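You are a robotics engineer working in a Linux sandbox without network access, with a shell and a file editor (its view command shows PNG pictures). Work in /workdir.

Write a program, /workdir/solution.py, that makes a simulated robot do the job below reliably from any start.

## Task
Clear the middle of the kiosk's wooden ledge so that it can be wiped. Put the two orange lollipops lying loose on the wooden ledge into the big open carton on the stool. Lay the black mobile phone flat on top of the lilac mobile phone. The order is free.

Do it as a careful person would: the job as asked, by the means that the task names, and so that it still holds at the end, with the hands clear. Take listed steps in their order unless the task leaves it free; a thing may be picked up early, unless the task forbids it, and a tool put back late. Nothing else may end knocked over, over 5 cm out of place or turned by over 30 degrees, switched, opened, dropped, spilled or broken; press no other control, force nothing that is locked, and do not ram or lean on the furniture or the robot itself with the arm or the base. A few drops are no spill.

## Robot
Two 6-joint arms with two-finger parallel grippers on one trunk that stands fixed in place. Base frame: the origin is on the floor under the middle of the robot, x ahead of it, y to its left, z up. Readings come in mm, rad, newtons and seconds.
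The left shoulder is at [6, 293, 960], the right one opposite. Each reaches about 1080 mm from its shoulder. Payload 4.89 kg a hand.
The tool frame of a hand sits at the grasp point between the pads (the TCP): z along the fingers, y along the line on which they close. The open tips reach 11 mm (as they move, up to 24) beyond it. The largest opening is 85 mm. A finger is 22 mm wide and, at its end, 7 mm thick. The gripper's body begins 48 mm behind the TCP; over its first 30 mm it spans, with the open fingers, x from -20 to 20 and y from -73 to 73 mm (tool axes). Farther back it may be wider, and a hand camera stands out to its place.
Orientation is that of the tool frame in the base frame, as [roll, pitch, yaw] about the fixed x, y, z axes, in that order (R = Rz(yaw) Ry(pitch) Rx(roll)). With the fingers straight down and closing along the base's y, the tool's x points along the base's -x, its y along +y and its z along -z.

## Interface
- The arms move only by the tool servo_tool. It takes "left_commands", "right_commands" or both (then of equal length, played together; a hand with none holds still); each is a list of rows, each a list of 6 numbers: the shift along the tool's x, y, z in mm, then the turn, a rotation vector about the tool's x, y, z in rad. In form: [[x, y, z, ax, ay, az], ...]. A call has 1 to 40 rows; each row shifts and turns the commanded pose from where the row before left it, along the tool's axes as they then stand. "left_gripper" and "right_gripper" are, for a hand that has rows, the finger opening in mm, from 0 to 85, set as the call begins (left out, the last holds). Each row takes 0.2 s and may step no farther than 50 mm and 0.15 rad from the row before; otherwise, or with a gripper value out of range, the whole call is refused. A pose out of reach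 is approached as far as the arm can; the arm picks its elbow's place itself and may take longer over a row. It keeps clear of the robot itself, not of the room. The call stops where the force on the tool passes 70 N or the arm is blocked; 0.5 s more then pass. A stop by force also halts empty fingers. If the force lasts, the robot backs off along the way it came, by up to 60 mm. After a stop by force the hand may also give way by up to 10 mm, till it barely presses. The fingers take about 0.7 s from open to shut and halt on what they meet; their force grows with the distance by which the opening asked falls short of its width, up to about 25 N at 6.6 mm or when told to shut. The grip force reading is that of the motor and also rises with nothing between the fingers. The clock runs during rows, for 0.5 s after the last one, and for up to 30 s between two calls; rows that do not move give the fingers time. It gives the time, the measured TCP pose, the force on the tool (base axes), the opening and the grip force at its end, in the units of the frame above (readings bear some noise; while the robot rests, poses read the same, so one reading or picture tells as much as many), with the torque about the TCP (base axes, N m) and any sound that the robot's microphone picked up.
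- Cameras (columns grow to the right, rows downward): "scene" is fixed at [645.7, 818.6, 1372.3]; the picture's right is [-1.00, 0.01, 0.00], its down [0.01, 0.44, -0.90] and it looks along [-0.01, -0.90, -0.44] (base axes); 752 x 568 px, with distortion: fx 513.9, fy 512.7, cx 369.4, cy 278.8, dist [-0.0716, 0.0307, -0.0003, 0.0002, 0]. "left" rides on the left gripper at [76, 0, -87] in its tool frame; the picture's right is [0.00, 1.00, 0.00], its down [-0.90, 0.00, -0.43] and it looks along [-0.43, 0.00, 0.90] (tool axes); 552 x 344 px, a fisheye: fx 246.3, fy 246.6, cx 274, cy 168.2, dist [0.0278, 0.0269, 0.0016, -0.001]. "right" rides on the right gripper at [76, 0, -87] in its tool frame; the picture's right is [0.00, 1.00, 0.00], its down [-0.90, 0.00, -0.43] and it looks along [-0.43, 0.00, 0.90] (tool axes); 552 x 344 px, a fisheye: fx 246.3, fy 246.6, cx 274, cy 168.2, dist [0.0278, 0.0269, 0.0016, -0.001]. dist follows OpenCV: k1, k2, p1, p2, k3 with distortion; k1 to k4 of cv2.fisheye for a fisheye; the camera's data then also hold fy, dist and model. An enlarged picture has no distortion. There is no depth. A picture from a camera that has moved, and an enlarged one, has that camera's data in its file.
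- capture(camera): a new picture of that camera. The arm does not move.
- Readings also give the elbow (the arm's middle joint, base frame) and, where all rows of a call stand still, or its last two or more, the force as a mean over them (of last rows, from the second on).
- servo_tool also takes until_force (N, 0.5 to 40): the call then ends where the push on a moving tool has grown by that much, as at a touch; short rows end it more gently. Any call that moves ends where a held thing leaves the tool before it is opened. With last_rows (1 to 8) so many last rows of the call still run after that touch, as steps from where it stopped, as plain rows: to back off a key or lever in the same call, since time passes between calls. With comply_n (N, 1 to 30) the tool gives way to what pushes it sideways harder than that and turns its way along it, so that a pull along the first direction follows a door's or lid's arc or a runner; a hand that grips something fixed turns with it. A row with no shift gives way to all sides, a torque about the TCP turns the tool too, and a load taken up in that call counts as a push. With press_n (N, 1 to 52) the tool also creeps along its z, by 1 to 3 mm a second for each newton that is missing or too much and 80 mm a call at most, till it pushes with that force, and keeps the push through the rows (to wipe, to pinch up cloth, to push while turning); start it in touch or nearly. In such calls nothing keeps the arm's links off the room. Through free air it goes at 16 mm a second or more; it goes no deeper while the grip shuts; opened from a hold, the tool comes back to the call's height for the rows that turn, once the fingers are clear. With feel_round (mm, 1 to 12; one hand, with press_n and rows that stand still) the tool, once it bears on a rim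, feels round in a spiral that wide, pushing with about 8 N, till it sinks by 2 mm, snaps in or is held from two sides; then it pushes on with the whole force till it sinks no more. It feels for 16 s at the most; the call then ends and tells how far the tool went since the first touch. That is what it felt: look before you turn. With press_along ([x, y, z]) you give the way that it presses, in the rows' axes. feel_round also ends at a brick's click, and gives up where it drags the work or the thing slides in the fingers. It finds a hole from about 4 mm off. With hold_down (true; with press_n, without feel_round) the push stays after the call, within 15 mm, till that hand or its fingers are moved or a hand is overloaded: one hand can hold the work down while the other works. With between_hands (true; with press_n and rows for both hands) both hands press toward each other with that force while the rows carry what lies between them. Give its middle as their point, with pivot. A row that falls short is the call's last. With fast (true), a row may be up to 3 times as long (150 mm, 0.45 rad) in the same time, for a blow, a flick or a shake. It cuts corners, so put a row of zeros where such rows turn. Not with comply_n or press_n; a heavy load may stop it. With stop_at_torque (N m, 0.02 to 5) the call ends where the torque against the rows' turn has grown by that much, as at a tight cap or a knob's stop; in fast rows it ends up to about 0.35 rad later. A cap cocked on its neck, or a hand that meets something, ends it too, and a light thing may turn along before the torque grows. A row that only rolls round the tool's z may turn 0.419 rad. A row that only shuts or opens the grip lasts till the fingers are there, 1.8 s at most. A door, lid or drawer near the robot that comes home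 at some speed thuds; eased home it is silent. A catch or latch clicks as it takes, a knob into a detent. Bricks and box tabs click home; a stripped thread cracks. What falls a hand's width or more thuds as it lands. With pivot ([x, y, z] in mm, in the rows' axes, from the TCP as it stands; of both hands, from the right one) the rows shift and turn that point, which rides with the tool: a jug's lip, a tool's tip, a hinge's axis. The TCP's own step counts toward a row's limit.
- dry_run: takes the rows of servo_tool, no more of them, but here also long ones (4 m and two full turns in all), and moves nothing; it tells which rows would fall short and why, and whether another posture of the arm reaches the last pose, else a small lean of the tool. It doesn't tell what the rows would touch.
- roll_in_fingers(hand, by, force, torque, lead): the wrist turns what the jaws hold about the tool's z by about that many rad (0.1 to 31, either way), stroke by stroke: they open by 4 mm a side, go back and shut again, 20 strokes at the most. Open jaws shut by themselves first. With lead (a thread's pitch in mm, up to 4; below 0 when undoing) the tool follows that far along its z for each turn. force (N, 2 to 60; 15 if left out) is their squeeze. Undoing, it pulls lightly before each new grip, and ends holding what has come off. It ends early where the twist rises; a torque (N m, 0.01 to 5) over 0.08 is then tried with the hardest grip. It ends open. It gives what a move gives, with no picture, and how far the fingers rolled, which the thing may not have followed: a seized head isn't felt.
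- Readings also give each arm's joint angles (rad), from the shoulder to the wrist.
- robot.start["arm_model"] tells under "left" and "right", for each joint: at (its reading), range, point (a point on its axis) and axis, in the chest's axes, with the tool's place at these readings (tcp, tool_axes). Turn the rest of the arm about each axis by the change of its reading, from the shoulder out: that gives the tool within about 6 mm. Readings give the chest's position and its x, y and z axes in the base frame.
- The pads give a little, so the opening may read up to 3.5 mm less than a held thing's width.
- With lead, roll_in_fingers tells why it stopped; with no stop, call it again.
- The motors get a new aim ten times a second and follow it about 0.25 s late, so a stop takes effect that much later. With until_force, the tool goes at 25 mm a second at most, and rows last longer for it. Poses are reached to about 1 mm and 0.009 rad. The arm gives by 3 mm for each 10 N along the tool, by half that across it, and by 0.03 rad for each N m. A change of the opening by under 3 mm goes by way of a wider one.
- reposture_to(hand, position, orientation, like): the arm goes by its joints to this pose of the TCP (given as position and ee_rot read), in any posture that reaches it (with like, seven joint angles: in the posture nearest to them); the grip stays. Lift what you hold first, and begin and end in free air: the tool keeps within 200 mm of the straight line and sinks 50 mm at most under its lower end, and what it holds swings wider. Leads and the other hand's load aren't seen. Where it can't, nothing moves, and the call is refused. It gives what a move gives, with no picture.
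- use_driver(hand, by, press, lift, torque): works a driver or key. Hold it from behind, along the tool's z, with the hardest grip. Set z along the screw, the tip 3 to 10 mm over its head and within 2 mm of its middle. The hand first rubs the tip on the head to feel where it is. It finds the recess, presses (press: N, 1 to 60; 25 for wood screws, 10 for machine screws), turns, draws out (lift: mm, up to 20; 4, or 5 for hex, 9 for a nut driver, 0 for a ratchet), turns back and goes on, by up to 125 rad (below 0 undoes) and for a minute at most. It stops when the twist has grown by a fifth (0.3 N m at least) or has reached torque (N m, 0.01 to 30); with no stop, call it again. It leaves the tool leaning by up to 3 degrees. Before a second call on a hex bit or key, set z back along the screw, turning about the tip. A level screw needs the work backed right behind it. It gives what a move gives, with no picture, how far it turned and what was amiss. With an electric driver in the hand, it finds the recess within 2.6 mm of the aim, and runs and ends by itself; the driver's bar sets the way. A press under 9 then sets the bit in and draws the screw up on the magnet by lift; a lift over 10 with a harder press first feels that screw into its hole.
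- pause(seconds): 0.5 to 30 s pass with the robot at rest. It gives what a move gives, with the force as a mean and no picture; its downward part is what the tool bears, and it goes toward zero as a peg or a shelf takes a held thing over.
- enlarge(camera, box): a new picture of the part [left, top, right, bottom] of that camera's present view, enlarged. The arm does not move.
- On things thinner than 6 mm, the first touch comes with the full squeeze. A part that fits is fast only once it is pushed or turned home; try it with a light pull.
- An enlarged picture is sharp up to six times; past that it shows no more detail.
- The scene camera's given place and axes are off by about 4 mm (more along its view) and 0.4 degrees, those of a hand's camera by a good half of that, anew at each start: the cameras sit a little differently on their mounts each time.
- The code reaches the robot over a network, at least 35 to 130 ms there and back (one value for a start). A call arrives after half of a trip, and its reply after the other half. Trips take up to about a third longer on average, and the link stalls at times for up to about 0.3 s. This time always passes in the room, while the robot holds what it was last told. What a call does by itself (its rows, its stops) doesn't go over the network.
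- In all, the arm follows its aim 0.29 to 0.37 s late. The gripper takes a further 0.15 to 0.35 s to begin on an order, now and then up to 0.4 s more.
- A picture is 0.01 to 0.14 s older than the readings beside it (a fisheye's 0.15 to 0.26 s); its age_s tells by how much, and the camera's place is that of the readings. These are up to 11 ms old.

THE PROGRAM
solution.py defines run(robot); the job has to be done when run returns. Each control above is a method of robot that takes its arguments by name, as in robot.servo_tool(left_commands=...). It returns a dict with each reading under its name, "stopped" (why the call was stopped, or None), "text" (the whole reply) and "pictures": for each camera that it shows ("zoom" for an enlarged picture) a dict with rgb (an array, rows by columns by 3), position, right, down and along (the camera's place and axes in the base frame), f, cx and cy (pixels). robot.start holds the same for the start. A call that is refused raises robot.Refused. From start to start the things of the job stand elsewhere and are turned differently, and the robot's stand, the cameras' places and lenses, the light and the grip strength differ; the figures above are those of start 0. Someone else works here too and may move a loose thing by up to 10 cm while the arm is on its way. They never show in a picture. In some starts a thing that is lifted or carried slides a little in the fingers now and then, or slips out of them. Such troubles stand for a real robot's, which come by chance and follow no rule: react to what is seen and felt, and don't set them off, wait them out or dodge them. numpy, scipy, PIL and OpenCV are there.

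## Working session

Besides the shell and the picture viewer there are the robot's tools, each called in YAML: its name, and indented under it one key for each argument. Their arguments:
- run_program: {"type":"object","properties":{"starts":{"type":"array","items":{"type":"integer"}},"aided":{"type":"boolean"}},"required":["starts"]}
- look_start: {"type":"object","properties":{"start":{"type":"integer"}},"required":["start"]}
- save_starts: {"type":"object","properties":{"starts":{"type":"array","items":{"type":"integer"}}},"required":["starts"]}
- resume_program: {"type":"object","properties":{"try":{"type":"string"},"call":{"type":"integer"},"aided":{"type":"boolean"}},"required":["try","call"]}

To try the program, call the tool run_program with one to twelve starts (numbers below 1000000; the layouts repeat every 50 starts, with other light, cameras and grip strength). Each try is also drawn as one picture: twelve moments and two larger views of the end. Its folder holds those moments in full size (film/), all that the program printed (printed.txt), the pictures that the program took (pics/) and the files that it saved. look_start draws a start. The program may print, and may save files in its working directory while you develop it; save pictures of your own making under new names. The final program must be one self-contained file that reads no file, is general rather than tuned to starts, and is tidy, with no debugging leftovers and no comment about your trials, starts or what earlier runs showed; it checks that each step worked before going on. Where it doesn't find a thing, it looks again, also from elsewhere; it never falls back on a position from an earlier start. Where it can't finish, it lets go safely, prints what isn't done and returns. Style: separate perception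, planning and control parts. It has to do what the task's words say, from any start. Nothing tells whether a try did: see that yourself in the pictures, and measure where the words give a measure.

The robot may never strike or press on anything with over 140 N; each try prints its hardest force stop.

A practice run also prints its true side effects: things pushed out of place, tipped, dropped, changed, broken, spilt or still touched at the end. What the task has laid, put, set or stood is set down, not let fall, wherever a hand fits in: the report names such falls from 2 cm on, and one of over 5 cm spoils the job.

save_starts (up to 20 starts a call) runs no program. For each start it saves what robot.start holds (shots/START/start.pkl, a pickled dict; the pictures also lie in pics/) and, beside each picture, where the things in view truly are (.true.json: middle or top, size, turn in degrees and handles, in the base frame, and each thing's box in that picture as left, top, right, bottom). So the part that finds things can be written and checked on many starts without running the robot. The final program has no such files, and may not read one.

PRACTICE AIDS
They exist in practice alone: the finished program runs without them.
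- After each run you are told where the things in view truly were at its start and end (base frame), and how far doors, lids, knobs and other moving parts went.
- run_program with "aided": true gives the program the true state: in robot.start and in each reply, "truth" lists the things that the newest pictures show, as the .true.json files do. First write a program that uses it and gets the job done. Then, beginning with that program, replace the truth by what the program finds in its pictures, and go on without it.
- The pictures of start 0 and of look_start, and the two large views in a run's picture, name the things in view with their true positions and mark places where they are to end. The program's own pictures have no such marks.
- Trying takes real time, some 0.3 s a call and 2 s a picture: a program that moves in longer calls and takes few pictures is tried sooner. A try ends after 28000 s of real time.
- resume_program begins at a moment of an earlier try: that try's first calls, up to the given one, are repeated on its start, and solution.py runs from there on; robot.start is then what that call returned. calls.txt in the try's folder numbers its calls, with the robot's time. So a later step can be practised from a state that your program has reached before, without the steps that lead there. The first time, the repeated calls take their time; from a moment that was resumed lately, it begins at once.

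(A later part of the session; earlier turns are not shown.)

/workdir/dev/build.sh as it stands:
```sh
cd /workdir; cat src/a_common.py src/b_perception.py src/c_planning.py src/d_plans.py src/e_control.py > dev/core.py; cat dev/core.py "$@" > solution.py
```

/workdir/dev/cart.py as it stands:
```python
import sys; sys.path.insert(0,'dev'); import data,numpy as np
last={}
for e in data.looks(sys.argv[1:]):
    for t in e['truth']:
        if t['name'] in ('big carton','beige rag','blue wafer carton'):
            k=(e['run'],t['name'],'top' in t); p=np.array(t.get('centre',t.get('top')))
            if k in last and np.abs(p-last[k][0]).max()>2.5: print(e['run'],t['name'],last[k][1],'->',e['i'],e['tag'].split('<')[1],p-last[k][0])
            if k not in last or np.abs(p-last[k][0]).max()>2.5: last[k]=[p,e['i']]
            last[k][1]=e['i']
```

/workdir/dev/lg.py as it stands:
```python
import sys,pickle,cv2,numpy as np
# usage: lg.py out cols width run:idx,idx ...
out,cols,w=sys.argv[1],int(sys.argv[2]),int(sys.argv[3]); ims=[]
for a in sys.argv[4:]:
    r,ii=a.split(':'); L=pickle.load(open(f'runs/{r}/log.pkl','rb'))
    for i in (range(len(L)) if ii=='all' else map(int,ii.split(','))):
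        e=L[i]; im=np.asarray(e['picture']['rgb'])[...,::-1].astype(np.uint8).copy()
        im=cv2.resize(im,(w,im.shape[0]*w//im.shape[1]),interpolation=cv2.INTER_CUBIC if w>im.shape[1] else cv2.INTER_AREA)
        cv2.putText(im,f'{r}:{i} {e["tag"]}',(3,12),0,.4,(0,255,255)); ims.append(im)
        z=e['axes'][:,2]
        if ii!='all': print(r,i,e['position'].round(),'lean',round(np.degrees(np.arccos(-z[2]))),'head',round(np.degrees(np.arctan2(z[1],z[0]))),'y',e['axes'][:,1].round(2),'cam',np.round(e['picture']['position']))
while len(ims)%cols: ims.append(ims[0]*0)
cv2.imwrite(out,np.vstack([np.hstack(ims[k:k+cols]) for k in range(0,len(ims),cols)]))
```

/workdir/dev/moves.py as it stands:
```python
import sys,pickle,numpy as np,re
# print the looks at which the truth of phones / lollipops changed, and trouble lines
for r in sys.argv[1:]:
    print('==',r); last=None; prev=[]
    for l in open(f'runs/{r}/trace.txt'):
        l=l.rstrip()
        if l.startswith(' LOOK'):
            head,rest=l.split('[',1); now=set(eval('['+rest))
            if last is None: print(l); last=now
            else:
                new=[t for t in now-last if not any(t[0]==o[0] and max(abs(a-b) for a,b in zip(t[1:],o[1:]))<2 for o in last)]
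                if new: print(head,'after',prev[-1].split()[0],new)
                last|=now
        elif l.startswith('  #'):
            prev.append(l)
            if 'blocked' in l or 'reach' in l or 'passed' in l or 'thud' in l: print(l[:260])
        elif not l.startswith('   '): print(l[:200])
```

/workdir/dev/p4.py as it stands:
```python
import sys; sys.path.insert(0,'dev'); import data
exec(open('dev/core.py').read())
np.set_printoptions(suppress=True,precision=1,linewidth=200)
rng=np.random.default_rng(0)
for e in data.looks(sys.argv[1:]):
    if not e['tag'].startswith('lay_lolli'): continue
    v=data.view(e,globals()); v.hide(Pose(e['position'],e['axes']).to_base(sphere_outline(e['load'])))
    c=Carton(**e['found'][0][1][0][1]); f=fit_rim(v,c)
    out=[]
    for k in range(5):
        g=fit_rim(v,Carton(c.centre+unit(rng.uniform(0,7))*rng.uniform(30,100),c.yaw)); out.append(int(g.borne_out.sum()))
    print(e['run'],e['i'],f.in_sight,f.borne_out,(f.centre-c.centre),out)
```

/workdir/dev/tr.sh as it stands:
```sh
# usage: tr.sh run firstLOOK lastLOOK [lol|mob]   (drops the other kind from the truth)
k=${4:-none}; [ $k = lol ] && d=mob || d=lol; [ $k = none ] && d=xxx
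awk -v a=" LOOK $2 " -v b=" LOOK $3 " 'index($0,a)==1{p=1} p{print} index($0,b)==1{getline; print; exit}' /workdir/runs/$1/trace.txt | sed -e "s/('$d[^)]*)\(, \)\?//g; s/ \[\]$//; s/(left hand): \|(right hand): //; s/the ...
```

run_program:
  starts: [25,26,29,51,54,55]
  aided: true

```text
start 25: the program ran to its end; ended at 85 s after 49 calls; force stops 0; side effects: lolly ledge is still touched; picture: runs/025_start25/film.png
truly, at the start (base frame, mm): lollipop middle [934.0, 191.0, 939.0], turned -15.0 degrees; big carton top [634.0, 86.0, 684.0], turned -80.0 degrees; lollipop middle [915.0, 147.0, 939.0], turned -30.0 degrees; mobile phone middle [939.0, -46.0, 934.0], turned -97.0 degrees; mobile phone middle [945.0, -195.0, 934.0], turned -90.0 degrees; wrapped bonbon middle [896.0, -389.0, 1192.0], turned -95.0 degrees; wrapped bonbon middle [911.0, -379.0, 1166.0], turned 179.0 degrees; wrapped bonbon middle [896.0, -406.0, 1305.0], turned 90.0 degrees; wrapped bonbon middle [900.0, -427.0, 1166.0], turned 101.0 degrees; wrapped bonbon middle [915.0, -395.0, 1283.0], turned 0.0 degrees; wrapped bonbon middle [898.0, -440.0, 1193.0], turned -87.0 degrees; wrapped bonbon middle [903.0, -430.0, 1283.0], turned -54.0 degrees
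truly, at the end (base frame, mm): lollipop middle [934.0, 192.0, 940.0], turned -15.0 degrees; lollipop middle [892.0, 124.0, 939.0], turned -88.0 degrees; mobile phone middle [939.0, -46.0, 934.0], turned -97.0 degrees; mobile phone middle [945.0, -195.0, 934.0], turned -90.0 degrees; key fob middle [917.0, 291.0, 936.0], turned -125.0 degrees; brass door key middle [958.0, 308.0, 932.0], turned to -0.0 degrees (shut -35.0, open 100.0); steel door key middle [960.0, 317.0, 934.0], turned to 0.0 degrees (shut -35.0, open 100.0); delivery note middle [952.0, 319.0, 930.0], its own corners [[854.0, 395.0, 930.0], [850.0, 247.0, 931.0], [1050.0, 242.0, 930.0], [1054.0, 390.0, 930.0]], 100% lying open; delivery note middle [958.0, 326.0, 931.0], its own corners [[863.0, 407.0, 930.0], [853.0, 259.0, 931.0], [1053.0, 245.0, 930.0], [1063.0, 393.0, 931.0]], 100% lying open; chocolate tablet middle [1093.0, 197.0, 875.0], turned 0.0 degrees; chocolate tablet middle [1093.0, 176.0, 875.0], turned 0.0 degrees; chocolate tablet middle [1093.0, 155.0, 875.0], turned 0.0 degrees; chocolate tablet middle [1093.0, 134.0, 875.0], turned 0.0 degrees; navy chocolate tray middle [1093.0, 155.0, 860.0], turned -90.0 degrees; chocolate tablet middle [1093.0, 112.0, 875.0], turned 0.0 degrees; cracker pack middle [1140.0, 280.0, 880.0], turned 0.0 degrees
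truly, parts that move: brass door key turns from -35 (shut) to 100 (open) degrees: -0 at the start, -0 to -0 on the way, -0 at the end; steel door key turns from -35 (shut) to 100 (open) degrees: 0 at the start, 0 to 0 on the way, 0 at the end
SHUFFLE [-25. -27.] -56
SHUFFLE [ 7. 72.] 21
Setback: no free way for the left hand
Setback: no free way for the left hand
Setback: no free way for the left hand
Setback: no free way for the left hand
Setback: no free way for the left hand
Setback: no free way for the left hand
Setback: no free way for the left hand
Setback: no free way for the left hand
Setback: no free way for the left hand
Setback: no free way for the left hand
Setback: no free way for the left hand
Setback: no free way for the left hand
Setback: no free way for the left hand
Setback: no free way for the left hand
Setback: no free way for the left hand
Setback: no free way for the left hand
Setback: no free way for the left hand
Setback: no free way for the left hand
Setback: no free way for the left hand
Setback: no free way for the left hand
Setback: no free way for the left hand
Setback: no free way for the left hand
Setback: no free way for the left hand
Setback: no free way for the left hand
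Setback: no free way for the left hand
Not done: both orange lollipops are to lie in the carton; the black phone is to lie on the lilac phone

start 26: the program ran to its end; ended at 226 s after 119 calls; force stops 0; side effects: none; picture: runs/025_start26/film.png
truly, at the start (base frame, mm): lollipop middle [934.0, 141.0, 939.0], turned -15.0 degrees; big carton top [634.0, 36.0, 684.0], turned -80.0 degrees; lollipop middle [915.0, 98.0, 939.0], turned -30.0 degrees; mobile phone middle [944.0, -96.0, 934.0], turned 123.0 degrees; mobile phone middle [945.0, -245.0, 934.0], turned -90.0 degrees; beige rag middle [702.0, 229.0, 923.0], its own corners [[626.0, 265.0, 807.0], [615.0, 183.0, 904.0], [774.0, 199.0, 879.0], [789.0, 250.0, 844.0]], 24% lying open
truly, at the end (base frame, mm): lollipop middle [632.0, 40.0, 694.0], turned 136.0 degrees; big carton top [634.0, 36.0, 684.0], turned -80.0 degrees; mobile phone middle [944.0, -96.0, 934.0], turned 123.0 degrees; mobile phone middle [945.0, -245.0, 934.0], turned -90.0 degrees; wrapped bonbon middle [896.0, -456.0, 1305.0], turned 90.0 degrees; wrapped bonbon middle [896.0, -439.0, 1192.0], turned -95.0 degrees; lollipop middle [937.0, 413.0, 1251.0], turned 3.0 degrees; lollipop middle [931.0, 421.0, 1238.0], turned -35.0 degrees; wrapped bonbon middle [903.0, -480.0, 1283.0], turned -54.0 degrees; wrapped bonbon middle [894.0, -519.0, 1279.0], turned -90.0 degrees; wrapped bonbon middle [898.0, -490.0, 1193.0], turned -87.0 degrees; wrapped bonbon middle [915.0, -445.0, 1283.0], turned 0.0 degrees; wrapped bonbon middle [900.0, -476.0, 1166.0], turned 101.0 degrees; beige rag middle [702.0, 229.0, 923.0], its own corners [[626.0, 265.0, 807.0], [615.0, 183.0, 904.0], [774.0, 199.0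, 879.0], [789.0, 250.0, 844.0]], 24% lying open; lollipop middle [939.0, 498.0, 1237.0], turned 0.0 degrees; wrapped bonbon middle [911.0, -429.0, 1166.0], turned 179.0 degrees
truly, parts that move: brass door key turns from -35 (shut) to 100 (open) degrees: -0 at the start, -0 to -0 on the way, -0 at the end; steel door key turns from -35 (shut) to 100 (open) degrees: 0 at the start, 0 to 0 on the way, 0 at the end
SHUFFLE [ 41. -10.] 39
SHUFFLE [-1. 35.] 44
Done: the middle of the ledge is clear.

start 29: the program ran to its end; ended at 220 s after 120 calls; force stops 0; side effects: none; picture: runs/025_start29/film.png
truly, at the start (base frame, mm): lollipop middle [934.0, 191.0, 939.0], turned -15.0 degrees; big carton top [634.0, 86.0, 684.0], turned -80.0 degrees; lollipop middle [915.0, 148.0, 939.0], turned -30.0 degrees; mobile phone middle [972.0, -57.0, 934.0], turned 12.0 degrees; mobile phone middle [945.0, -195.0, 934.0], turned -90.0 degrees; beige rag middle [702.0, 279.0, 923.0], its own corners [[626.0, 315.0, 807.0], [615.0, 233.0, 904.0], [774.0, 249.0, 879.0], [789.0, 300.0, 844.0]], 24% lying open
truly, at the end (base frame, mm): lollipop middle [626.0, 137.0, 694.0], turned 171.0 degrees; mobile phone middle [972.0, -57.0, 934.0], turned 12.0 degrees; mobile phone middle [945.0, -195.0, 934.0], turned -90.0 degrees; wrapped bonbon middle [896.0, -406.0, 1305.0], turned 90.0 degrees; wrapped bonbon middle [896.0, -389.0, 1192.0], turned -95.0 degrees; wrapped bonbon middle [903.0, -430.0, 1283.0], turned -54.0 degrees; beige rag middle [706.0, 275.0, 923.0], its own corners [[630.0, 312.0, 805.0], [618.0, 226.0, 907.0], [778.0, 241.0, 881.0], [795.0, 294.0, 843.0]], 25% lying open; lollipop middle [937.0, 463.0, 1251.0],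 turned 3.0 degrees; wrapped bonbon middle [915.0, -395.0, 1283.0], turned 0.0 degrees; lollipop middle [931.0, 471.0, 1238.0], turned -35.0 degrees; wrapped bonbon middle [911.0, -379.0, 1166.0], turned 179.0 degrees; lollipop middle [929.0, 452.0, 1145.0], turned 16.0 degrees; lollipop middle [956.0, 464.0, 1224.0], turned 25.0 degrees; wrapped bonbon middle [934.0, -427.0, 1304.0], turned 25.0 degrees; wrapped bonbon middle [933.0, -397.0, 1189.0], turned 157.0 degrees
truly, parts that move: brass door key turns from -35 (shut) to 100 (open) degrees: -0 at the start, -0 to -0 on the way, -0 at the end; steel door key turns from -35 (shut) to 100 (open) degrees: 0 at the start, 0 to 0 on the way, 0 at the end
SHUFFLE [-32. -56.] -53
SHUFFLE [-14. -41.] 41
Done: the middle of the ledge is clear.

start 51: the program ran to its end; ended at 238 s after 119 calls; force stops 0; side effects: none; picture: runs/025_start51/film.png
truly, at the start (base frame, mm): lollipop middle [984.0, 191.0, 939.0], turned -15.0 degrees; big carton top [684.0, 86.0, 684.0], turned -80.0 degrees; lollipop middle [965.0, 147.0, 939.0], turned -30.0 degrees; mobile phone middle [1036.0, -33.0, 934.0], turned 6.0 degrees; mobile phone middle [995.0, -195.0, 934.0], turned -90.0 degrees; beige rag middle [752.0, 279.0, 923.0], its own corners [[676.0, 315.0, 807.0], [665.0, 233.0, 904.0], [824.0, 249.0, 879.0], [839.0, 299.0, 844.0]], 24% lying open
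truly, at the end (base frame, mm): lollipop middle [691.0, 106.0, 694.0], turned 81.0 degrees; lollipop middle [693.0, 27.0, 694.0], turned 179.0 degrees; mobile phone middle [1036.0, -33.0, 934.0], turned 6.0 degrees; mobile phone middle [995.0, -195.0, 934.0], turned -90.0 degrees; beige rag middle [752.0, 279.0, 923.0], its own corners [[676.0, 315.0, 807.0], [665.0, 233.0, 904.0], [824.0, 249.0, 879.0], [840.0, 299.0, 844.0]], 24% lying open
truly, parts that move: brass door key turns from -35 (shut) to 100 (open) degrees: -0 at the start, -0 to -0 on the way, -0 at the end; steel door key turns from -35 (shut) to 100 (open) degrees: 0 at the start, 0 to 0 on the way, 0 at the end
SHUFFLE [  0. -94.] -4
SHUFFLE [-6. 61.] -39
Done: the middle of the ledge is clear.

start 54: the program ran to its end; ended at 227 s after 119 calls; force stops 0; side effects: none; picture: runs/025_start54/film.png
truly, at the start (base frame, mm): lollipop middle [984.0, 191.0, 939.0], turned -15.0 degrees; big carton top [684.0, 86.0, 684.0], turned -80.0 degrees; lollipop middle [965.0, 148.0, 939.0], turned -30.0 degrees; mobile phone middle [1001.0, 1.0, 934.0], turned -4.0 degrees; mobile phone middle [995.0, -195.0, 934.0], turned -90.0 degrees; beige rag middle [752.0, 279.0, 923.0], its own corners [[676.0, 315.0, 807.0], [665.0, 233.0, 904.0], [824.0, 249.0, 879.0], [839.0, 300.0, 844.0]], 24% lying open
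truly, at the end (base frame, mm): lollipop middle [674.0, 104.0, 694.0], turned 121.0 degrees; lollipop middle [711.0, 57.0, 694.0], turned 65.0 degrees; mobile phone middle [1001.0, 1.0, 934.0], turned -4.0 degrees; mobile phone middle [995.0, -195.0, 934.0], turned -90.0 degrees; beige rag middle [752.0, 279.0, 923.0], its own corners [[676.0, 315.0, 807.0], [665.0, 233.0, 904.0], [824.0, 249.0, 879.0], [839.0, 300.0, 844.0]], 24% lying open
truly, parts that move: brass door key turns from -35 (shut) to 100 (open) degrees: -0 at the start, -0 to -0 on the way, -0 at the end; steel door key turns from -35 (shut) to 100 (open) degrees: 0 at the start, 0 to 0 on the way, 0 at the end
SHUFFLE [ 25. -31.] 12
SHUFFLE [ 5. 46.] 26
Done: the middle of the ledge is clear.

start 55: the program ran to its end; ended at 230 s after 120 calls; force stops 0; side effects: none; picture: runs/025_start55/film.png
truly, at the start (base frame, mm): lollipop middle [884.0, 141.0, 939.0], turned -15.0 degrees; big carton top [584.0, 36.0, 684.0], turned -80.0 degrees; lollipop middle [865.0, 98.0, 939.0], turned -30.0 degrees; mobile phone middle [918.0, -103.0, 934.0], turned 175.0 degrees; mobile phone middle [895.0, -245.0, 934.0], turned -90.0 degrees; big carton middle [492.0, 44.0, 836.0], turned -80.0 degrees
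truly, at the end (base frame, mm): lollipop middle [663.0, 33.0, 694.0], turned -16.0 degrees; mobile phone middle [918.0, -103.0, 934.0], turned 175.0 degrees; mobile phone middle [895.0, -245.0, 934.0], turned -90.0 degrees; wrapped bonbon middle [846.0, -456.0, 1305.0], turned 90.0 degrees; wrapped bonbon middle [846.0, -439.0, 1192.0], turned -95.0 degrees; lollipop middle [887.0, 413.0, 1251.0], turned 3.0 degrees; lollipop middle [881.0, 421.0, 1238.0], turned -35.0 degrees; wrapped bonbon middle [853.0, -480.0, 1283.0], turned -54.0 degrees; wrapped bonbon middle [844.0, -519.0, 1279.0], turned -90.0 degrees; wrapped bonbon middle [848.0, -490.0, 1193.0], turned -87.0 degrees; wrapped bonbon middle [865.0, -445.0, 1283.0], turned 0.0 degrees; wrapped bonbon middle [850.0, -476.0, 1166.0], turned 101.0 degrees; wrapped bonbon middle [861.0, -429.0, 1166.0], turned 179.0 degrees; lollipop middle [889.0, 498.0, 1237.0], turned 0.0 degrees; lollipop middle [882.0, 531.0, 1263.0], turned 18.0 degrees; lollipop middle [879.0, 402.0, 1145.0], turned 16.0 degrees
truly, parts that move: brass door key turns from -35 (shut) to 100 (open) degrees: -0 at the start, -0 to -0 on the way, -0 at the end; steel door key turns from -35 (shut) to 100 (open) degrees: 0 at the start, 0 to 0 on the way, 0 at the end
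SHUFFLE [-28. -35.] 119
SHUFFLE [ 24. -40.] -5
Done: the middle of the ledge is clear.
```

```bash
cd /workdir && sh dev/build.sh dev/harness.py; python -c "import solution"; rm -rf runs/00* runs/01[0-3]_*; df -h /workdir | tail -1
```

```text
/dev/vda        252G  2.6G   79G   4% /
```

run_program:
  starts: [56,58,59,60,61,62,63,66,69,70,75,77]
  aided: true

```text
start 56: the program ran to its end; ended at 259 s after 126 calls; force stops 0; side effects: none; picture: runs/026_start56/film.png
truly, at the start (base frame, mm): lollipop middle [984.0, 141.0, 939.0], turned -15.0 degrees; big carton top [684.0, 36.0, 684.0], turned -80.0 degrees; lollipop middle [965.0, 97.0, 939.0], turned -30.0 degrees; mobile phone middle [993.0, -88.0, 934.0], turned -179.0 degrees; mobile phone middle [995.0, -245.0, 934.0], turned -90.0 degrees
truly, at the end (base frame, mm): lollipop middle [697.0, 51.0, 694.0], turned 75.0 degrees; mobile phone middle [993.0, -238.0, 943.0], turned 90.0 degrees; mobile phone middle [995.0, -245.0, 934.0], turned -90.0 degrees
truly, parts that move: brass door key turns from -35 (shut) to 100 (open) degrees: -0 at the start, -0 to -0 on the way, -0 at the end; steel door key turns from -35 (shut) to 100 (open) degrees: 0 at the start, 0 to 0 on the way, 0 at the end
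Setback: the thing is no longer where it was seen
Done: the middle of the ledge is clear.

start 58: the program ran to its end; ended at 263 s after 133 calls; force stops 0; side effects: none; picture: runs/026_start58/film.png
truly, at the start (base frame, mm): lollipop middle [934.0, 141.0, 939.0], turned -15.0 degrees; big carton top [634.0, 36.0, 684.0], turned -80.0 degrees; lollipop middle [915.0, 97.0, 939.0], turned -30.0 degrees; mobile phone middle [928.0, -89.0, 934.0], turned -172.0 degrees; mobile phone middle [945.0, -245.0, 934.0], turned -90.0 degrees; beige rag middle [702.0, 229.0, 923.0], its own corners [[626.0, 265.0, 807.0], [615.0, 183.0, 904.0], [774.0, 199.0, 879.0], [789.0, 249.0, 844.0]], 24% lying open; lollipop middle [937.0, 413.0, 1251.0], turned 3.0 degrees; wrapped bonbon middle [896.0, -439.0, 1192.0], turned -95.0 degrees; lollipop middle [929.0, 402.0, 1145.0], turned 16.0 degrees; lollipop middle [931.0, 420.0, 1238.0], turned -35.0 degrees
truly, at the end (base frame, mm): lollipop middle [645.0, -6.0, 694.0], turned 29.0 degrees; mobile phone middle [946.0, -245.0, 943.0], turned 90.0 degrees; mobile phone middle [945.0, -245.0, 934.0], turned -90.0 degrees; wrapped bonbon middle [896.0, -456.0, 1305.0], turned 90.0 degrees; wrapped bonbon middle [896.0, -439.0, 1192.0], turned -95.0 degrees; lollipop middle [937.0, 413.0, 1251.0], turned 3.0 degrees; lollipop middle [931.0, 420.0, 1238.0], turned -35.0 degrees; wrapped bonbon middle [903.0, -480.0, 1283.0], turned -54.0 degrees; wrapped bonbon middle [898.0, -490.0, 1193.0], turned -87.0 degrees; wrapped bonbon middle [900.0, -477.0, 1166.0], turned 101.0 degrees; wrapped bonbon middle [915.0, -445.0, 1283.0], turned 0.0 degrees; beige rag middle [702.0, 229.0, 923.0], its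 own corners [[626.0, 265.0, 807.0], [615.0, 183.0, 904.0], [774.0, 199.0, 879.0], [789.0, 249.0, 844.0]], 24% lying open; wrapped bonbon middle [911.0, -429.0, 1166.0], turned 179.0 degrees; lollipop middle [939.0, 498.0, 1237.0], turned 0.0 degrees; lollipop middle [932.0, 531.0, 1263.0], turned 18.0 degrees; lollipop middle [929.0, 402.0, 1145.0], turned 16.0 degrees
truly, parts that move: brass door key turns from -35 (shut) to 100 (open) degrees: -0 at the start, -0 to -0 on the way, -0 at the end; steel door key turns from -35 (shut) to 100 (open) degrees: 0 at the start, 0 to 0 on the way, 0 at the end
Setback: the held thing slipped out of the fingers
Done: the middle of the ledge is clear.

start 59: the program ran to its end; ended at 224 s after 116 calls; force stops 0; side effects: none; picture: runs/026_start59/film.png
truly, at the start (base frame, mm): lollipop middle [984.0, 191.0, 939.0], turned -15.0 degrees; big carton top [684.0, 86.0, 684.0], turned -80.0 degrees; lollipop middle [965.0, 147.0, 939.0], turned -30.0 degrees; mobile phone middle [1022.0, 30.0, 934.0], turned 88.0 degrees; mobile phone middle [989.0, -127.0, 934.0], turned -139.0 degrees; beige rag middle [752.0, 279.0, 923.0], its own corners [[676.0, 315.0, 807.0], [665.0, 233.0, 904.0], [824.0, 249.0, 879.0], [839.0, 299.0, 844.0]], 24% lying open
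truly, at the end (base frame, mm): lollipop middle [686.0, 72.0, 694.0], turned 81.0 degrees; mobile phone middle [990.0, -127.0, 943.0], turned 50.0 degrees; mobile phone middle [989.0, -127.0, 934.0], turned -139.0 degrees; beige rag middle [752.0, 279.0, 923.0], its own corners [[676.0, 315.0, 807.0], [665.0, 233.0, 904.0], [824.0, 249.0, 879.0], [839.0, 299.0, 844.0]], 24% lying open
truly, parts that move: brass door key turns from -35 (shut) to 100 (open) degrees: -0 at the start, -0 to -0 on the way, -0 at the end; steel door key turns from -35 (shut) to 100 (open) degrees: 0 at the start, 0 to 0 on the way, 0 at the end
Done: the middle of the ledge is clear.

start 60: the program ran to its end; ended at 236 s after 125 calls; force stops 0; side effects: none; picture: runs/026_start60/film.png
truly, at the start (base frame, mm): lollipop middle [934.0, 141.0, 939.0], turned -15.0 degrees; big carton top [634.0, 36.0, 684.0], turned -80.0 degrees; lollipop middle [915.0, 98.0, 939.0], turned -30.0 degrees; mobile phone middle [911.0, -91.0, 934.0], turned 12.0 degrees; mobile phone middle [945.0, -245.0, 934.0], turned -90.0 degrees; wrapped bonbon middle [896.0, -439.0, 1192.0], turned -95.0 degrees
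truly, at the end (base frame, mm): lollipop middle [689.0, -11.0, 694.0], turned 36.0 degrees; mobile phone middle [943.0, -241.0, 943.0], turned -90.0 degrees; mobile phone middle [945.0, -245.0, 934.0], turned -90.0 degrees; lollipop middle [937.0, 413.0, 1251.0], turned 3.0 degrees; wrapped bonbon middle [896.0, -456.0, 1305.0], turned 90.0 degrees; wrapped bonbon middle [896.0, -439.0, 1192.0], turned -95.0 degrees; lollipop middle [931.0, 421.0, 1238.0], turned -35.0 degrees; wrapped bonbon middle [903.0, -480.0, 1283.0], turned -54.0 degrees; wrapped bonbon middle [898.0, -490.0, 1193.0], turned -87.0 degrees; beige rag middle [702.0, 229.0, 923.0], its own corners [[626.0, 265.0, 807.0], [615.0, 183.0, 904.0], [774.0, 199.0, 879.0], [789.0, 250.0, 844.0]], 24% lying open; wrapped bonbon middle [915.0, -445.0, 1283.0], turned 0.0 degrees; lollipop middle [929.0, 402.0, 1145.0], turned 16.0 degrees; wrapped bonbon middle [911.0, -429.0, 1166.0], turned 179.0 degrees; lollipop middle [935.0, 435.0, 1124.0], turned 22.0 degrees
truly, parts that move: brass door key turns from -35 (shut) to 100 (open) degrees: -0 at the start, -0 to -0 on the way, -0 at the end; steel door key turns from -35 (shut) to 100 (open) degrees: 0 at the start, 0 to 0 on the way, 0 at the end
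Setback: the thing is no longer where it was seen
Done: the middle of the ledge is clear.

start 61: the program ran to its end; ended at 289 s after 147 calls; force stops 0; side effects: none; picture: runs/026_start61/film.png
truly, at the start (base frame, mm): lollipop middle [884.0, 191.0, 939.0], turned -15.0 degrees; big carton top [584.0, 86.0, 684.0], turned -80.0 degrees; lollipop middle [865.0, 147.0, 939.0], turned -30.0 degrees; mobile phone middle [896.0, -56.0, 934.0], turned 100.0 degrees; mobile phone middle [895.0, -195.0, 934.0], turned -90.0 degrees; beige rag middle [652.0, 279.0, 923.0], its own corners [[576.0, 315.0, 807.0], [565.0, 233.0, 904.0], [724.0, 249.0, 879.0], [739.0, 299.0, 844.0]], 24% lying open
truly, at the end (base frame, mm): mobile phone middle [897.0, -197.0, 943.0], turned 88.0 degrees; mobile phone middle [895.0, -195.0, 934.0], turned -90.0 degrees; wrapped bonbon middle [846.0, -406.0, 1305.0], turned 90.0 degrees; wrapped bonbon middle [846.0, -389.0, 1192.0], turned -95.0 degrees; wrapped bonbon middle [853.0, -430.0, 1283.0], turned -54.0 degrees; wrapped bonbon middle [848.0, -440.0, 1193.0], turned -87.0 degrees; lollipop middle [887.0, 463.0, 1251.0], turned 3.0 degrees; wrapped bonbon middle [865.0, -395.0, 1283.0], turned 0.0 degrees; lollipop middle [881.0, 470.0, 1238.0], turned -35.0 degrees; wrapped bonbon middle [861.0, -379.0, 1166.0], turned 179.0 degrees; beige rag middle [652.0, 279.0, 923.0], its own corners [[576.0, 315.0, 807.0], [565.0, 233.0, 904.0], [724.0, 249.0, 879.0], [739.0, 299.0, 844.0]], 24% lying open; lollipop middle [879.0, 452.0, 1145.0], turned 16.0 degrees; lollipop middle [907.0, 464.0, 1224.0], turned 25.0 degrees; wrapped bonbon middle [884.0, -427.0, 1304.0], turned 25.0 degrees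; wrapped bonbon middle [883.0, -398.0, 1189.0], turned 157.0 degrees; lollipop middle [885.0, 485.0, 1124.0], turned 22.0 degrees
truly, parts that move: brass door key turns from -35 (shut) to 100 (open) degrees: -0 at the start, -0 to -0 on the way, -0 at the end; steel door key turns from -35 (shut) to 100 (open) degrees: 0 at the start, 0 to 0 on the way, 0 at the end
Setback: the hand did not get down to the carton's floor
Done: the middle of the ledge is clear.

start 62: the program ran to its end; ended at 251 s after 133 calls; force stops 0; side effects: none; picture: runs/026_start62/film.png
truly, at the start (base frame, mm): lollipop middle [984.0, 141.0, 939.0], turned -15.0 degrees; big carton top [684.0, 36.0, 684.0], turned -80.0 degrees; lollipop middle [965.0, 98.0, 939.0], turned -30.0 degrees; mobile phone middle [994.0, -72.0, 934.0], turned -149.0 degrees; mobile phone middle [995.0, -245.0, 934.0], turned -90.0 degrees; beige rag middle [752.0, 229.0, 923.0], its own corners [[676.0, 265.0, 807.0], [665.0, 183.0, 904.0], [824.0, 199.0, 879.0], [839.0, 250.0, 844.0]], 24% lying open
truly, at the end (base frame, mm): lollipop middle [698.0, 48.0, 694.0], turned 75.0 degrees; lollipop middle [742.0, -17.0, 694.0], turned 32.0 degrees; mobile phone middle [996.0, -244.0, 943.0], turned -96.0 degrees; mobile phone middle [995.0, -245.0, 934.0], turned -90.0 degrees
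truly, parts that move: brass door key turns from -35 (shut) to 100 (open) degrees: -0 at the start, -0 to -0 on the way, -0 at the end; steel door key turns from -35 (shut) to 100 (open) degrees: 0 at the start, 0 to 0 on the way, 0 at the end
Setback: the held thing slipped out of the fingers
Done: the middle of the ledge is clear.

start 63: the program ran to its end; ended at 259 s after 129 calls; force stops 0; side effects: none; picture: runs/026_start63/film.png
truly, at the start (base frame, mm): lollipop middle [934.0, 141.0, 939.0], turned -15.0 degrees; big carton top [634.0, 36.0, 684.0], turned -80.0 degrees; lollipop middle [915.0, 98.0, 939.0], turned -30.0 degrees; mobile phone middle [942.0, -35.0, 934.0], turned 53.0 degrees; mobile phone middle [945.0, -245.0, 934.0], turned -90.0 degrees
truly, at the end (base frame, mm): lollipop middle [648.0, -12.0, 694.0], turned 21.0 degrees; mobile phone middle [946.0, -246.0, 943.0], turned 85.0 degrees; mobile phone middle [945.0, -245.0, 934.0], turned -90.0 degrees; wrapped bonbon middle [896.0, -456.0, 1305.0], turned 90.0 degrees; wrapped bonbon middle [896.0, -439.0, 1192.0], turned -95.0 degrees; lollipop middle [937.0, 413.0, 1251.0], turned 3.0 degrees; lollipop middle [931.0, 421.0, 1238.0], turned -35.0 degrees; wrapped bonbon middle [903.0, -480.0, 1283.0], turned -54.0 degrees; wrapped bonbon middle [894.0, -519.0, 1279.0], turned -90.0 degrees; wrapped bonbon middle [898.0, -490.0, 1193.0], turned -87.0 degrees; wrapped bonbon middle [915.0, -445.0, 1283.0], turned 0.0 degrees; beige rag middle [702.0, 229.0, 923.0], its own corners [[626.0, 265.0, 807.0], [615.0, 183.0, 904.0], [774.0, 199.0, 879.0], [789.0, 250.0, 844.0]], 24% lying open; lollipop middle [939.0, 498.0, 1237.0], turned 0.0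 degrees; wrapped bonbon middle [911.0, -429.0, 1166.0], turned 179.0 degrees; lollipop middle [932.0, 531.0, 1263.0], turned 18.0 degrees; lollipop middle [929.0, 402.0, 1145.0], turned 16.0 degrees
truly, parts that move: brass door key turns from -35 (shut) to 100 (open) degrees: -0 at the start, -0 to -0 on the way, -0 at the end; steel door key turns from -35 (shut) to 100 (open) degrees: 0 at the start, 0 to 0 on the way, 0 at the end
Setback: the thing is no longer where it was seen
Done: the middle of the ledge is clear.

start 66: the program ran to its end; ended at 275 s after 128 calls; force stops 0; side effects: none; picture: runs/026_start66/film.png
truly, at the start (base frame, mm): lollipop middle [984.0, 191.0, 939.0], turned -15.0 degrees; big carton top [684.0, 86.0, 684.0], turned -80.0 degrees; lollipop middle [965.0, 147.0, 939.0], turned -30.0 degrees; mobile phone middle [1006.0, -47.0, 934.0], turned -164.0 degrees; mobile phone middle [995.0, -195.0, 934.0], turned -90.0 degrees
truly, at the end (base frame, mm): lollipop middle [673.0, 102.0, 694.0], turned 132.0 degrees; mobile phone middle [994.0, -188.0, 943.0], turned 90.0 degrees; mobile phone middle [995.0, -195.0, 934.0], turned -90.0 degrees; beige rag middle [752.0, 279.0, 923.0], its own corners [[676.0, 315.0, 807.0], [665.0, 233.0, 904.0], [824.0, 249.0, 879.0], [840.0, 299.0, 844.0]], 24% lying open
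truly, parts that move: brass door key turns from -35 (shut) to 100 (open) degrees: -0 at the start, -0 to -0 on the way, -0 at the end; steel door key turns from -35 (shut) to 100 (open) degrees: 0 at the start, 0 to 0 on the way, 0 at the end
Setback: the thing is no longer where it was seen
Done: the middle of the ledge is clear.

start 69: the program ran to its end; ended at 251 s after 134 calls; force stops 0; side effects: none; picture: runs/026_start69/film.png
truly, at the start (base frame, mm): lollipop middle [884.0, 141.0, 939.0], turned -15.0 degrees; big carton top [584.0, 36.0, 684.0], turned -80.0 degrees; lollipop middle [865.0, 98.0, 939.0], turned -30.0 degrees; mobile phone middle [892.0, -70.0, 934.0], turned 114.0 degrees; mobile phone middle [895.0, -245.0, 934.0], turned -90.0 degrees
truly, at the end (base frame, mm): lollipop middle [624.0, -6.0, 694.0], turned -41.0 degrees; mobile phone middle [895.0, -245.0, 943.0], turned 90.0 degrees; mobile phone middle [895.0, -245.0, 934.0], turned -90.0 degrees; wrapped bonbon middle [846.0, -456.0, 1305.0], turned 90.0 degrees; wrapped bonbon middle [846.0, -439.0, 1192.0], turned -95.0 degrees; lollipop middle [887.0, 413.0, 1251.0], turned 3.0 degrees; lollipop middle [881.0, 421.0, 1238.0], turned -35.0 degrees; wrapped bonbon middle [853.0, -480.0, 1283.0], turned -54.0 degrees; wrapped bonbon middle [848.0, -490.0, 1193.0], turned -87.0 degrees; wrapped bonbon middle [865.0, -445.0, 1283.0], turned 0.0 degrees; wrapped bonbon middle [861.0, -429.0, 1166.0], turned 179.0 degrees; lollipop middle [889.0, 498.0, 1237.0], turned 0.0 degrees; lollipop middle [879.0, 402.0, 1145.0], turned 16.0 degrees; lollipop middle [906.0, 414.0, 1224.0], turned 25.0 degrees; lollipop middle [885.0, 435.0, 1124.0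], turned 22.0 degrees; wrapped bonbon middle [883.0, -447.0, 1189.0], turned 157.0 degrees
truly, parts that move: brass door key turns from -35 (shut) to 100 (open) degrees: -0 at the start, -0 to -0 on the way, -0 at the end; steel door key turns from -35 (shut) to 100 (open) degrees: 0 at the start, 0 to 0 on the way, 0 at the end
Setback: the held thing slipped out of the fingers
Done: the middle of the ledge is clear.

start 70: the program ran to its end; ended at 259 s after 124 calls; force stops 0; side effects: none; picture: runs/026_start70/film.png
truly, at the start (base frame, mm): lollipop middle [984.0, 141.0, 939.0], turned -15.0 degrees; big carton top [684.0, 36.0, 684.0], turned -80.0 degrees; lollipop middle [965.0, 98.0, 939.0], turned -30.0 degrees; mobile phone middle [998.0, -89.0, 934.0], turned 87.0 degrees; mobile phone middle [995.0, -245.0, 934.0], turned -90.0 degrees
truly, at the end (base frame, mm): lollipop middle [703.0, 46.0, 694.0], turned 75.0 degrees; big carton top [687.0, 32.0, 684.0], turned -81.0 degrees; mobile phone middle [996.0, -245.0, 943.0], turned 89.0 degrees; mobile phone middle [995.0, -245.0, 934.0], turned -90.0 degrees
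truly, parts that move: brass door key turns from -35 (shut) to 100 (open) degrees: -0 at the start, -0 to -0 on the way, -0 at the end; steel door key turns from -35 (shut) to 100 (open) degrees: 0 at the start, 0 to 0 on the way, 0 at the end
Setback: the thing is no longer where it was seen
Done: the middle of the ledge is clear.

start 75: the program ran to its end; ended at 194 s after 101 calls; force stops 0; side effects: none; picture: runs/026_start75/film.png
truly, at the start (base frame, mm): lollipop middle [934.0, 191.0, 939.0], turned -15.0 degrees; big carton top [634.0, 86.0, 684.0], turned -80.0 degrees; lollipop middle [915.0, 148.0, 939.0], turned -30.0 degrees; mobile phone middle [939.0, -46.0, 934.0], turned -97.0 degrees; mobile phone middle [945.0, -195.0, 934.0], turned -90.0 degrees
truly, at the end (base frame, mm): mobile phone middle [945.0, -194.0, 943.0], turned -92.0 degrees; mobile phone middle [945.0, -195.0, 934.0], turned -90.0 degrees; wrapped bonbon middle [896.0, -406.0, 1305.0], turned 90.0 degrees; wrapped bonbon middle [896.0, -389.0, 1192.0], turned -95.0 degrees; beige rag middle [702.0, 279.0, 923.0], its own corners [[626.0, 315.0, 807.0], [615.0, 233.0, 904.0], [774.0, 249.0, 879.0], [789.0, 300.0, 844.0]], 24% lying open; wrapped bonbon middle [903.0, -430.0, 1283.0], turned -54.0 degrees; wrapped bonbon middle [898.0, -440.0, 1193.0], turned -87.0 degrees; lollipop middle [937.0, 463.0, 1251.0], turned 3.0 degrees; wrapped bonbon middle [915.0, -395.0, 1283.0], turned 0.0 degrees; lollipop middle [931.0, 471.0, 1238.0], turned -35.0 degrees; wrapped bonbon middle [911.0, -379.0, 1166.0], turned 179.0 degrees; lollipop middle [929.0, 452.0, 1145.0], turned 16.0 degrees
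truly, parts that move: brass door key turns from -35 (shut) to 100 (open) degrees: -0 at the start, -0 to -0 on the way, -0 at the end; steel door key turns from -35 (shut) to 100 (open) degrees: 0 at the start, 0 to 0 on the way, 0 at the end
Done: the middle of the ledge is clear.

start 77: the program ran to its end; ended at 256 s after 117 calls; force stops 0; side effects: none; picture: runs/026_start77/film.png
truly, at the start (base frame, mm): lollipop middle [984.0, 191.0, 939.0], turned -15.0 degrees; big carton top [684.0, 86.0, 684.0], turned -80.0 degrees; lollipop middle [965.0, 147.0, 939.0], turned -30.0 degrees; mobile phone middle [991.0, 1.0, 934.0], turned 4.0 degrees; mobile phone middle [987.0, -188.0, 934.0], turned 90.0 degrees
truly, at the end (base frame, mm): mobile phone middle [989.0, -188.0, 943.0], turned -92.0 degrees; mobile phone middle [987.0, -188.0, 934.0], turned 90.0 degrees; beige rag middle [752.0, 279.0, 923.0], its own corners [[676.0, 315.0, 807.0], [665.0, 233.0, 904.0], [824.0, 249.0, 879.0], [839.0, 299.0, 844.0]], 24% lying open
truly, parts that move: brass door key turns from -35 (shut) to 100 (open) degrees: -0 at the start, -0 to -0 on the way, -0 at the end; steel door key turns from -35 (shut) to 100 (open) degrees: 0 at the start, 0 to 0 on the way, 0 at the end
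Done: the middle of the ledge is clear.
```

```bash
cd /workdir && for s in 56 58 60 62 63 66 69 70; do python dev/moves.py 026_start$s | grep -B1 -A1 "Setback" | cut -c1-150; echo; done; python dev/cart.py '026_*'; grep -c "shows_carton False" runs/026_*/trace.txt | tr '\n' ' '; grep -B32 "did not get down" runs/026_start61/trace.txt | sed -e "s/('mob[^)]*)\(, \)\?//g" | cut -c1-170
```

```text
 LOOK 15 come_down<slide_phone<phone_step  after #76 [('mob', 1022, 5, 934, -178, 0)]
Setback: the thing is no longer where it was seen
 LOOK 19 views_from<survey_ledge<phone_step  after #96 [('mob', 988, -105, 934, 155, 0)]

 LOOK 17 views_from<survey_ledge<phone_step  after #84 [('mob', 936, -59, 934, 160, 0)]
Setback: the held thing slipped out of the fingers
 LOOK 21 views_from<survey_ledge<phone_step  after #103 [('mob', 935, -103, 934, 146, 0)]

 LOOK 16 come_down<slide_phone<phone_step  after #78 [('mob', 945, -14, 934, 13, 0)]
Setback: the thing is no longer where it was seen
 LOOK 20 views_from<survey_ledge<phone_step  after #95 [('mob', 927, 11, 934, -18, 0)]

 LOOK 17 views_from<survey_ledge<phone_step  after #84 [('mob', 995, -128, 934, -109, 0)]
Setback: the held thing slipped out of the fingers
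 LOOK 25 carry_phone<phone_step<persist  after #119 [('mob', 996, -245, 958, -96, 1)]

 LOOK 16 come_down<slide_phone<phone_step  after #79 [('mob', 937, 25, 934, 54, 0)]
Setback: the thing is no longer where it was seen
 LOOK 20 views_from<survey_ledge<phone_step  after #99 [('mob', 943, -13, 934, 81, 0)]

 LOOK 16 come_down<slide_phone<phone_step  after #78 [('mob', 996, 26, 934, -164, 0)]
Setback: the thing is no longer where it was seen
 LOOK 20 views_from<survey_ledge<phone_step  after #98 [('mob', 982, -53, 934, 157, 0)]

 LOOK 17 views_from<survey_ledge<phone_step  after #84 [('mob', 903, -69, 934, 124, 0)]
Setback: the held thing slipped out of the fingers
 LOOK 25 carry_phone<phone_step<persist  after #120 [('mob', 896, -245, 956, 90, 1)]

 LOOK 15 come_down<take<carry_phone  after #74 [('mob', 996, 9, 934, 88, 0)]
Setback: the thing is no longer where it was seen
 LOOK 19 views_from<survey_ledge<phone_step  after #94 [('mob', 1007, -98, 934, 118, 0)]

026_start62 big carton 6 -> 7 survey_carton [ 2. -3.  0.]
026_start62 beige rag 6 -> 7 survey_carton [ 3. -3. -1.]
026_start62 big carton 6 -> 7 survey_carton [ 3. -2.  0.]
026_start66 blue wafer carton 25 -> 26 survey_ledge [ 0. -3.  0.]
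026_start70 big carton 11 -> 12 survey_carton [ 3. -4.  0.]
026_start70 beige rag 11 -> 12 survey_carton [ 7. -5.  0.]
026_start70 big carton 11 -> 12 survey_carton [ 4. -3.  0.]
runs/026_start56/trace.txt:0 runs/026_start58/trace.txt:0 runs/026_start59/trace.txt:0 runs/026_start60/trace.txt:0 runs/026_start61/trace.txt:1 runs/026_start62/trace.txt:0 runs/026_start63/trace.txt:0 runs/026_start66/trace.txt:0 runs/026_start69/trace.txt:0 runs/026_start70/trace.txt:0 runs/026_start75/trace.txt:0 runs/026_start77/trace.txt:0   #43 t86.8 left rows1 {'left_gripper': 46.0} [850, 198.6, 1000.4] w 46.3 gf 0.1 F [0.9, -0.7, 0.6]  []
 LOOK 9 come_down<take<take_lollipop [('lol', 884, 191, 939, -15, 8), ('lol', 637, 42, 694, -43, 8), ]
    shows_lollipop True
  #46 t89.1 left rows2 {} [848.7, 199.6, 987.9] w 46.3 gf 0.0 F [0.1, 0, 0.5]  []
  #47 t93.2 left rows17 {'until_force': 4.0} [848.8, 199.5, 951.6] w 46.3 gf 0.4 F [-0.1, -0.1, 0.4] row 17 (left hand): the force on the tool changed by as muc []
 LOOK 10 come_down<take<take_lollipop [('lol', 884, 191, 939, -15, 8), ('lol', 637, 42, 694, -43, 8), ]
    shows_lollipop True
  #50 t95.3 left rows1 {} [850.7, 199.3, 953.7] w 46.3 gf 0.2 F [0, 0.8, -1.4]  []
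  #51 t96.8 left rows1 {'left_gripper': 0.0} [850.6, 199.8, 954.0] w 29.3 gf 34.0 F [-0.3, 0, -0.5]  []
  #53 t101.8 left rows13 {} [638.3, 100.8, 1064.3] w 29.3 gf 33.8 F [-0.2, -0.1, 0.1]  []
 LOOK 11 lay_lollipop<lollipop_step<persist [('lol', 674, 101, 1052, -8, 31), ('lol', 637, 42, 694, -43, 8), ]
    shows_carton False
  #56 t105.1 left rows7 {} [594.9, 92.3, 1131.9] w 29.3 gf 33.9 F [0.4, 1, 0.4]  []
 LOOK 12 views_from<survey_carton<lay_lollipop [('lol', 628, 76, 1131, -29, 18), ('lol', 637, 42, 694, -43, 8), ]
    refit_carton (497,69,10.1)
    find_lollipops []
  #59 t108.7 left rows5 {} [619.4, 39.4, 1062.0] w 29.3 gf 34.0 F [0.4, -0.1, -1.0]  []
  #60 t122.3 left rows33 {'until_force': 20.0} [619.8, 41.2, 737.6] w 29.3 gf 34.3 F [0, 0.9, -0.5]  []
  #61 t123.6 left rows16 {'until_force': 4.0} [619.6, 40.4, 733.4] w 29.3 gf 34.0 F [1, -0.1, 0.0] row 4 (left hand): the force on the tool changed by as much []
  #63 t127.5 left rows11 {} [619.6, 42.1, 1060.9] w 28.4 gf 34.1 F [-0.3, -0.3, 0.4]  []
  #64 t129.3 left rows5 {} [593.4, 92.1, 1133.2] w 28.4 gf 33.4 F [-0.2, 0.4, 0.1]  []
 LOOK 13 views_from<survey_carton<lay_lollipop [('lol', 628, 78, 1133, -25, 18), ('lol', 637, 42, 694, -43, 8), ]
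    refit_carton (497,69,10.1)
    find_lollipops []
  #67 t133.0 left rows5 {} [619.7, 41.5, 1060.7] w 28.4 gf 33.8 F [-0.5, 0.3, 0.5]  []
  #68 t146.5 left rows33 {'until_force': 20.0} [620.6, 40.9, 737.7] w 28.0 gf 33.7 F [-0.6, -0.1, 0.5]  []
  #69 t147.9 left rows16 {'until_force': 4.0} [620.9, 40.9, 733.2] w 28.0 gf 33.4 F [0.6, 0.3, -0.1] row 4 (left hand): the force on the tool changed by as much []
  #71 t151.8 left rows11 {} [618.2, 41.7, 1061.9] w 28.0 gf 33.8 F [-0.3, 0.4, 0.8]  []
  #72 t153.6 left rows5 {} [593.1, 93.5, 1130.7] w 28.0 gf 33.7 F [-0.6, 0.4, 0.2]  []
 LOOK 14 views_from<survey_carton<lay_lollipop [('lol', 628, 79, 1131, -24, 18), ('lol', 637, 42, 694, -43, 8), ]
    refit_carton (497,69,10.1)
    find_lollipops []
Setback: the hand did not get down to the carton's floor
```

```bash
cd /workdir && python dev/p4.py 026_start61 2>/dev/null| head -3; sh dev/tr.sh 026_start69 19 25 mob | grep -v "find_\|shows_" | cut -c1-150; sh dev/tr.sh 026_start62 18 21 mob | grep -v "find_\|shows_" | cut -c1-150; python dev/lg.py dev/a.jpg 2 700 026_start69:19,20,25 026_start62:20
```

```text
026_start61 6 416.0 [148.  40.   0. 104.] [-1.1 -0.6] [52, 200, 72, 92, 32]
026_start61 11 552.0 [276. 148.   0.   0.] [-0.7  8.1] [188, 72, 244, 40, 120]
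026_start61 19 508.0 [172.  60.   0. 176.] [ 0.3 -0.2] [220, 96, 40, 20, 96]
 LOOK 19 come_down<take<carry_phone [(mob, 903, -69, 934, 124, 0), (mob, 895, -245, 934, -90, 0)]
  #94 t189.2 right rows1 {} [903.6, -68.2, 947.9] w 85.0 gf 0.1 F [-0.7, 0.1, -0.9] 
  #95 t191.2 right rows1 {right_gripper: 0.0} [903.7, -68.3, 947.9] w 75.2 gf 20.2 F [0.8, -0.8, 1.3] 
 LOOK 20 carry_phone<phone_step [(mob, 903, -69, 935, 124, 0), (mob, 895, -245, 934, -90, 0)]
  #99 t195.0 right rows4 {} [904.3, -69.3, 972.6] w 64.7 gf 0.1 F [0.1, -0.6, 0.2] 
  #100 t195.9 right rows17 {} [904.3, -74.6, 974.0] w 0.0 gf 15.6 F [0.9, 0.3, -0.6] row 2 the held thing left the tool; the comma
Setback: the held thing slipped out of the fingers
  #102 t198.4 right rows4 {} [902.7, -74, 1005.4] w 0.0 gf 16.2 F [-0.1, 0.1, -0.4] 
  #103 t203.3 right rows21 {} [821.6, -153.4, 1071.1] w 0.0 gf 16.0 F [1.3, -0.5, -0.1] 
  #104 t204.9 right rows1 {right_gripper: 85.0} [821.7, -153.3, 1071.0] w 84.9 gf 0.1 F [-0.8, 0.9, 0.2] 
 LOOK 21 survey_ledge<phone_step [(mob, 903, -69, 934, 124, 0), (mob, 895, -245, 934, -90, 0)]
  #107 t212.1 right rows21 {} [903.9, -70.4, 993.6] w 84.9 gf 0.0 F [-0.1, 0, 0.2] 
 LOOK 22 come_down<take<carry_phone [(mob, 903, -69, 934, 124, 0), (mob, 895, -245, 934, -90, 0)]
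  #110 t214.5 right rows3 {} [904, -68.7, 960.7] w 84.9 gf 0.0 F [-0.3, -0.3, 0.0] 
  #111 t217.1 right rows9 {until_force: 4.0} [903.8, -68.3, 943.8] w 85.0 gf 0.7 F [-0.8, -0.4, 1.2] row 9 TOUCH
 LOOK 23 come_down<take<carry_phone [(mob, 903, -69, 934, 124, 0), (mob, 895, -245, 934, -90, 0)]
  #114 t219.0 right rows1 {} [904.4, -69.6, 947.8] w 84.8 gf 0.0 F [-0.1, 0.5, 0.3] 
  #115 t220.9 right rows1 {right_gripper: 0.0} [904.3, -69.6, 948.1] w 74.5 gf 19.6 F [-0.2, 1.1, 3.0] 
 LOOK 24 carry_phone<phone_step [(mob, 903, -70, 934, 124, 0), (mob, 895, -245, 934, -90, 0)]
  #119 t224.5 right rows4 {} [903.9, -70.6, 971.4] w 74.5 gf 20.0 F [-0.1, -1, -1.5] 
  #120 t228.6 right rows17 {} [897.6, -244.5, 971.8] w 74.5 gf 19.6 F [-0.5, -0.2, -1.5] 
 LOOK 25 carry_phone<phone_step [(mob, 896, -245, 956, 90, 1), (mob, 895, -245, 934, -90, 0)]
    lilac_phone_has_moved False
 LOOK 18 come_down<take<carry_phone [(mob, 995, -128, 934, -109, 0), (mob, 995, -245, 934, -90, 0)]
  #90 t193.3 right rows3 {} [991.4, -126.1, 962.3] w 85.2 gf 0.0 F [0.7, -0.4, -0.3] 
  #91 t196.0 right rows9 {until_force: 4.0} [990.4, -127, 944.6] w 85.2 gf 0.1 F [0, 0.1, 1.8] row 9 TOUCH
 LOOK 19 come_down<take<carry_phone [(mob, 995, -128, 934, -109, 0), (mob, 995, -245, 934, -90, 0)]
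  #94 t198.1 right rows1 {} [990.9, -126.8, 947.8] w 85.2 gf 0.0 F [0.8, -0.3, 0.2] 
  #95 t200.3 right rows1 {right_gripper: 0.0} [991.2, -127, 948.4] w 74.8 gf 34.6 F [-2, -0.9, 4.4] 
 LOOK 20 carry_phone<phone_step [(mob, 995, -128, 935, -109, 0), (mob, 995, -245, 934, -90, 0)]
  #99 t205.0 right rows4 {} [991, -126.7, 971.0] w 0.0 gf 26.7 F [0.1, -0.5, -0.1] row 4 the held thing left the tool; the comma
Setback: the held thing slipped out of the fingers
  #101 t207.6 right rows4 {} [984.9, -129.1, 1001.5] w 0.0 gf 27.3 F [0, 0.2, -0.2] 
  #102 t209.3 right rows5 {} [920, -154.9, 1069.6] w 0.0 gf 27.2 F [-0.7, -0.2, -0.3] 
  #103 t211.2 right rows1 {right_gripper: 85.0} [919.7, -155, 1069.1] w 85.3 gf 0.1 F [0.2, 0, 0.8] 
 LOOK 21 survey_ledge<phone_step [(mob, 994, -128, 934, -110, 0), (mob, 995, -245, 934, -90, 0)]
026_start69 19 [905. -68. 944.] lean 18 head 35 y [-0.56  0.83  0.  ] cam [ 824. -124. 1004.]
026_start69 20 [904. -68. 948.] lean 18 head 33 y [-0.56  0.83 -0.01] cam [ 822. -124. 1008.]
026_start69 25 [ 898. -244.  972.] lean 18 head -1 y [-0.01  1.   -0.01] cam [ 799. -245. 1032.]
026_start62 20 [ 991. -127.  948.] lean 27 head -18 y [-0.32 -0.95 -0.  ] cam [1017. -136. 1060.]
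```

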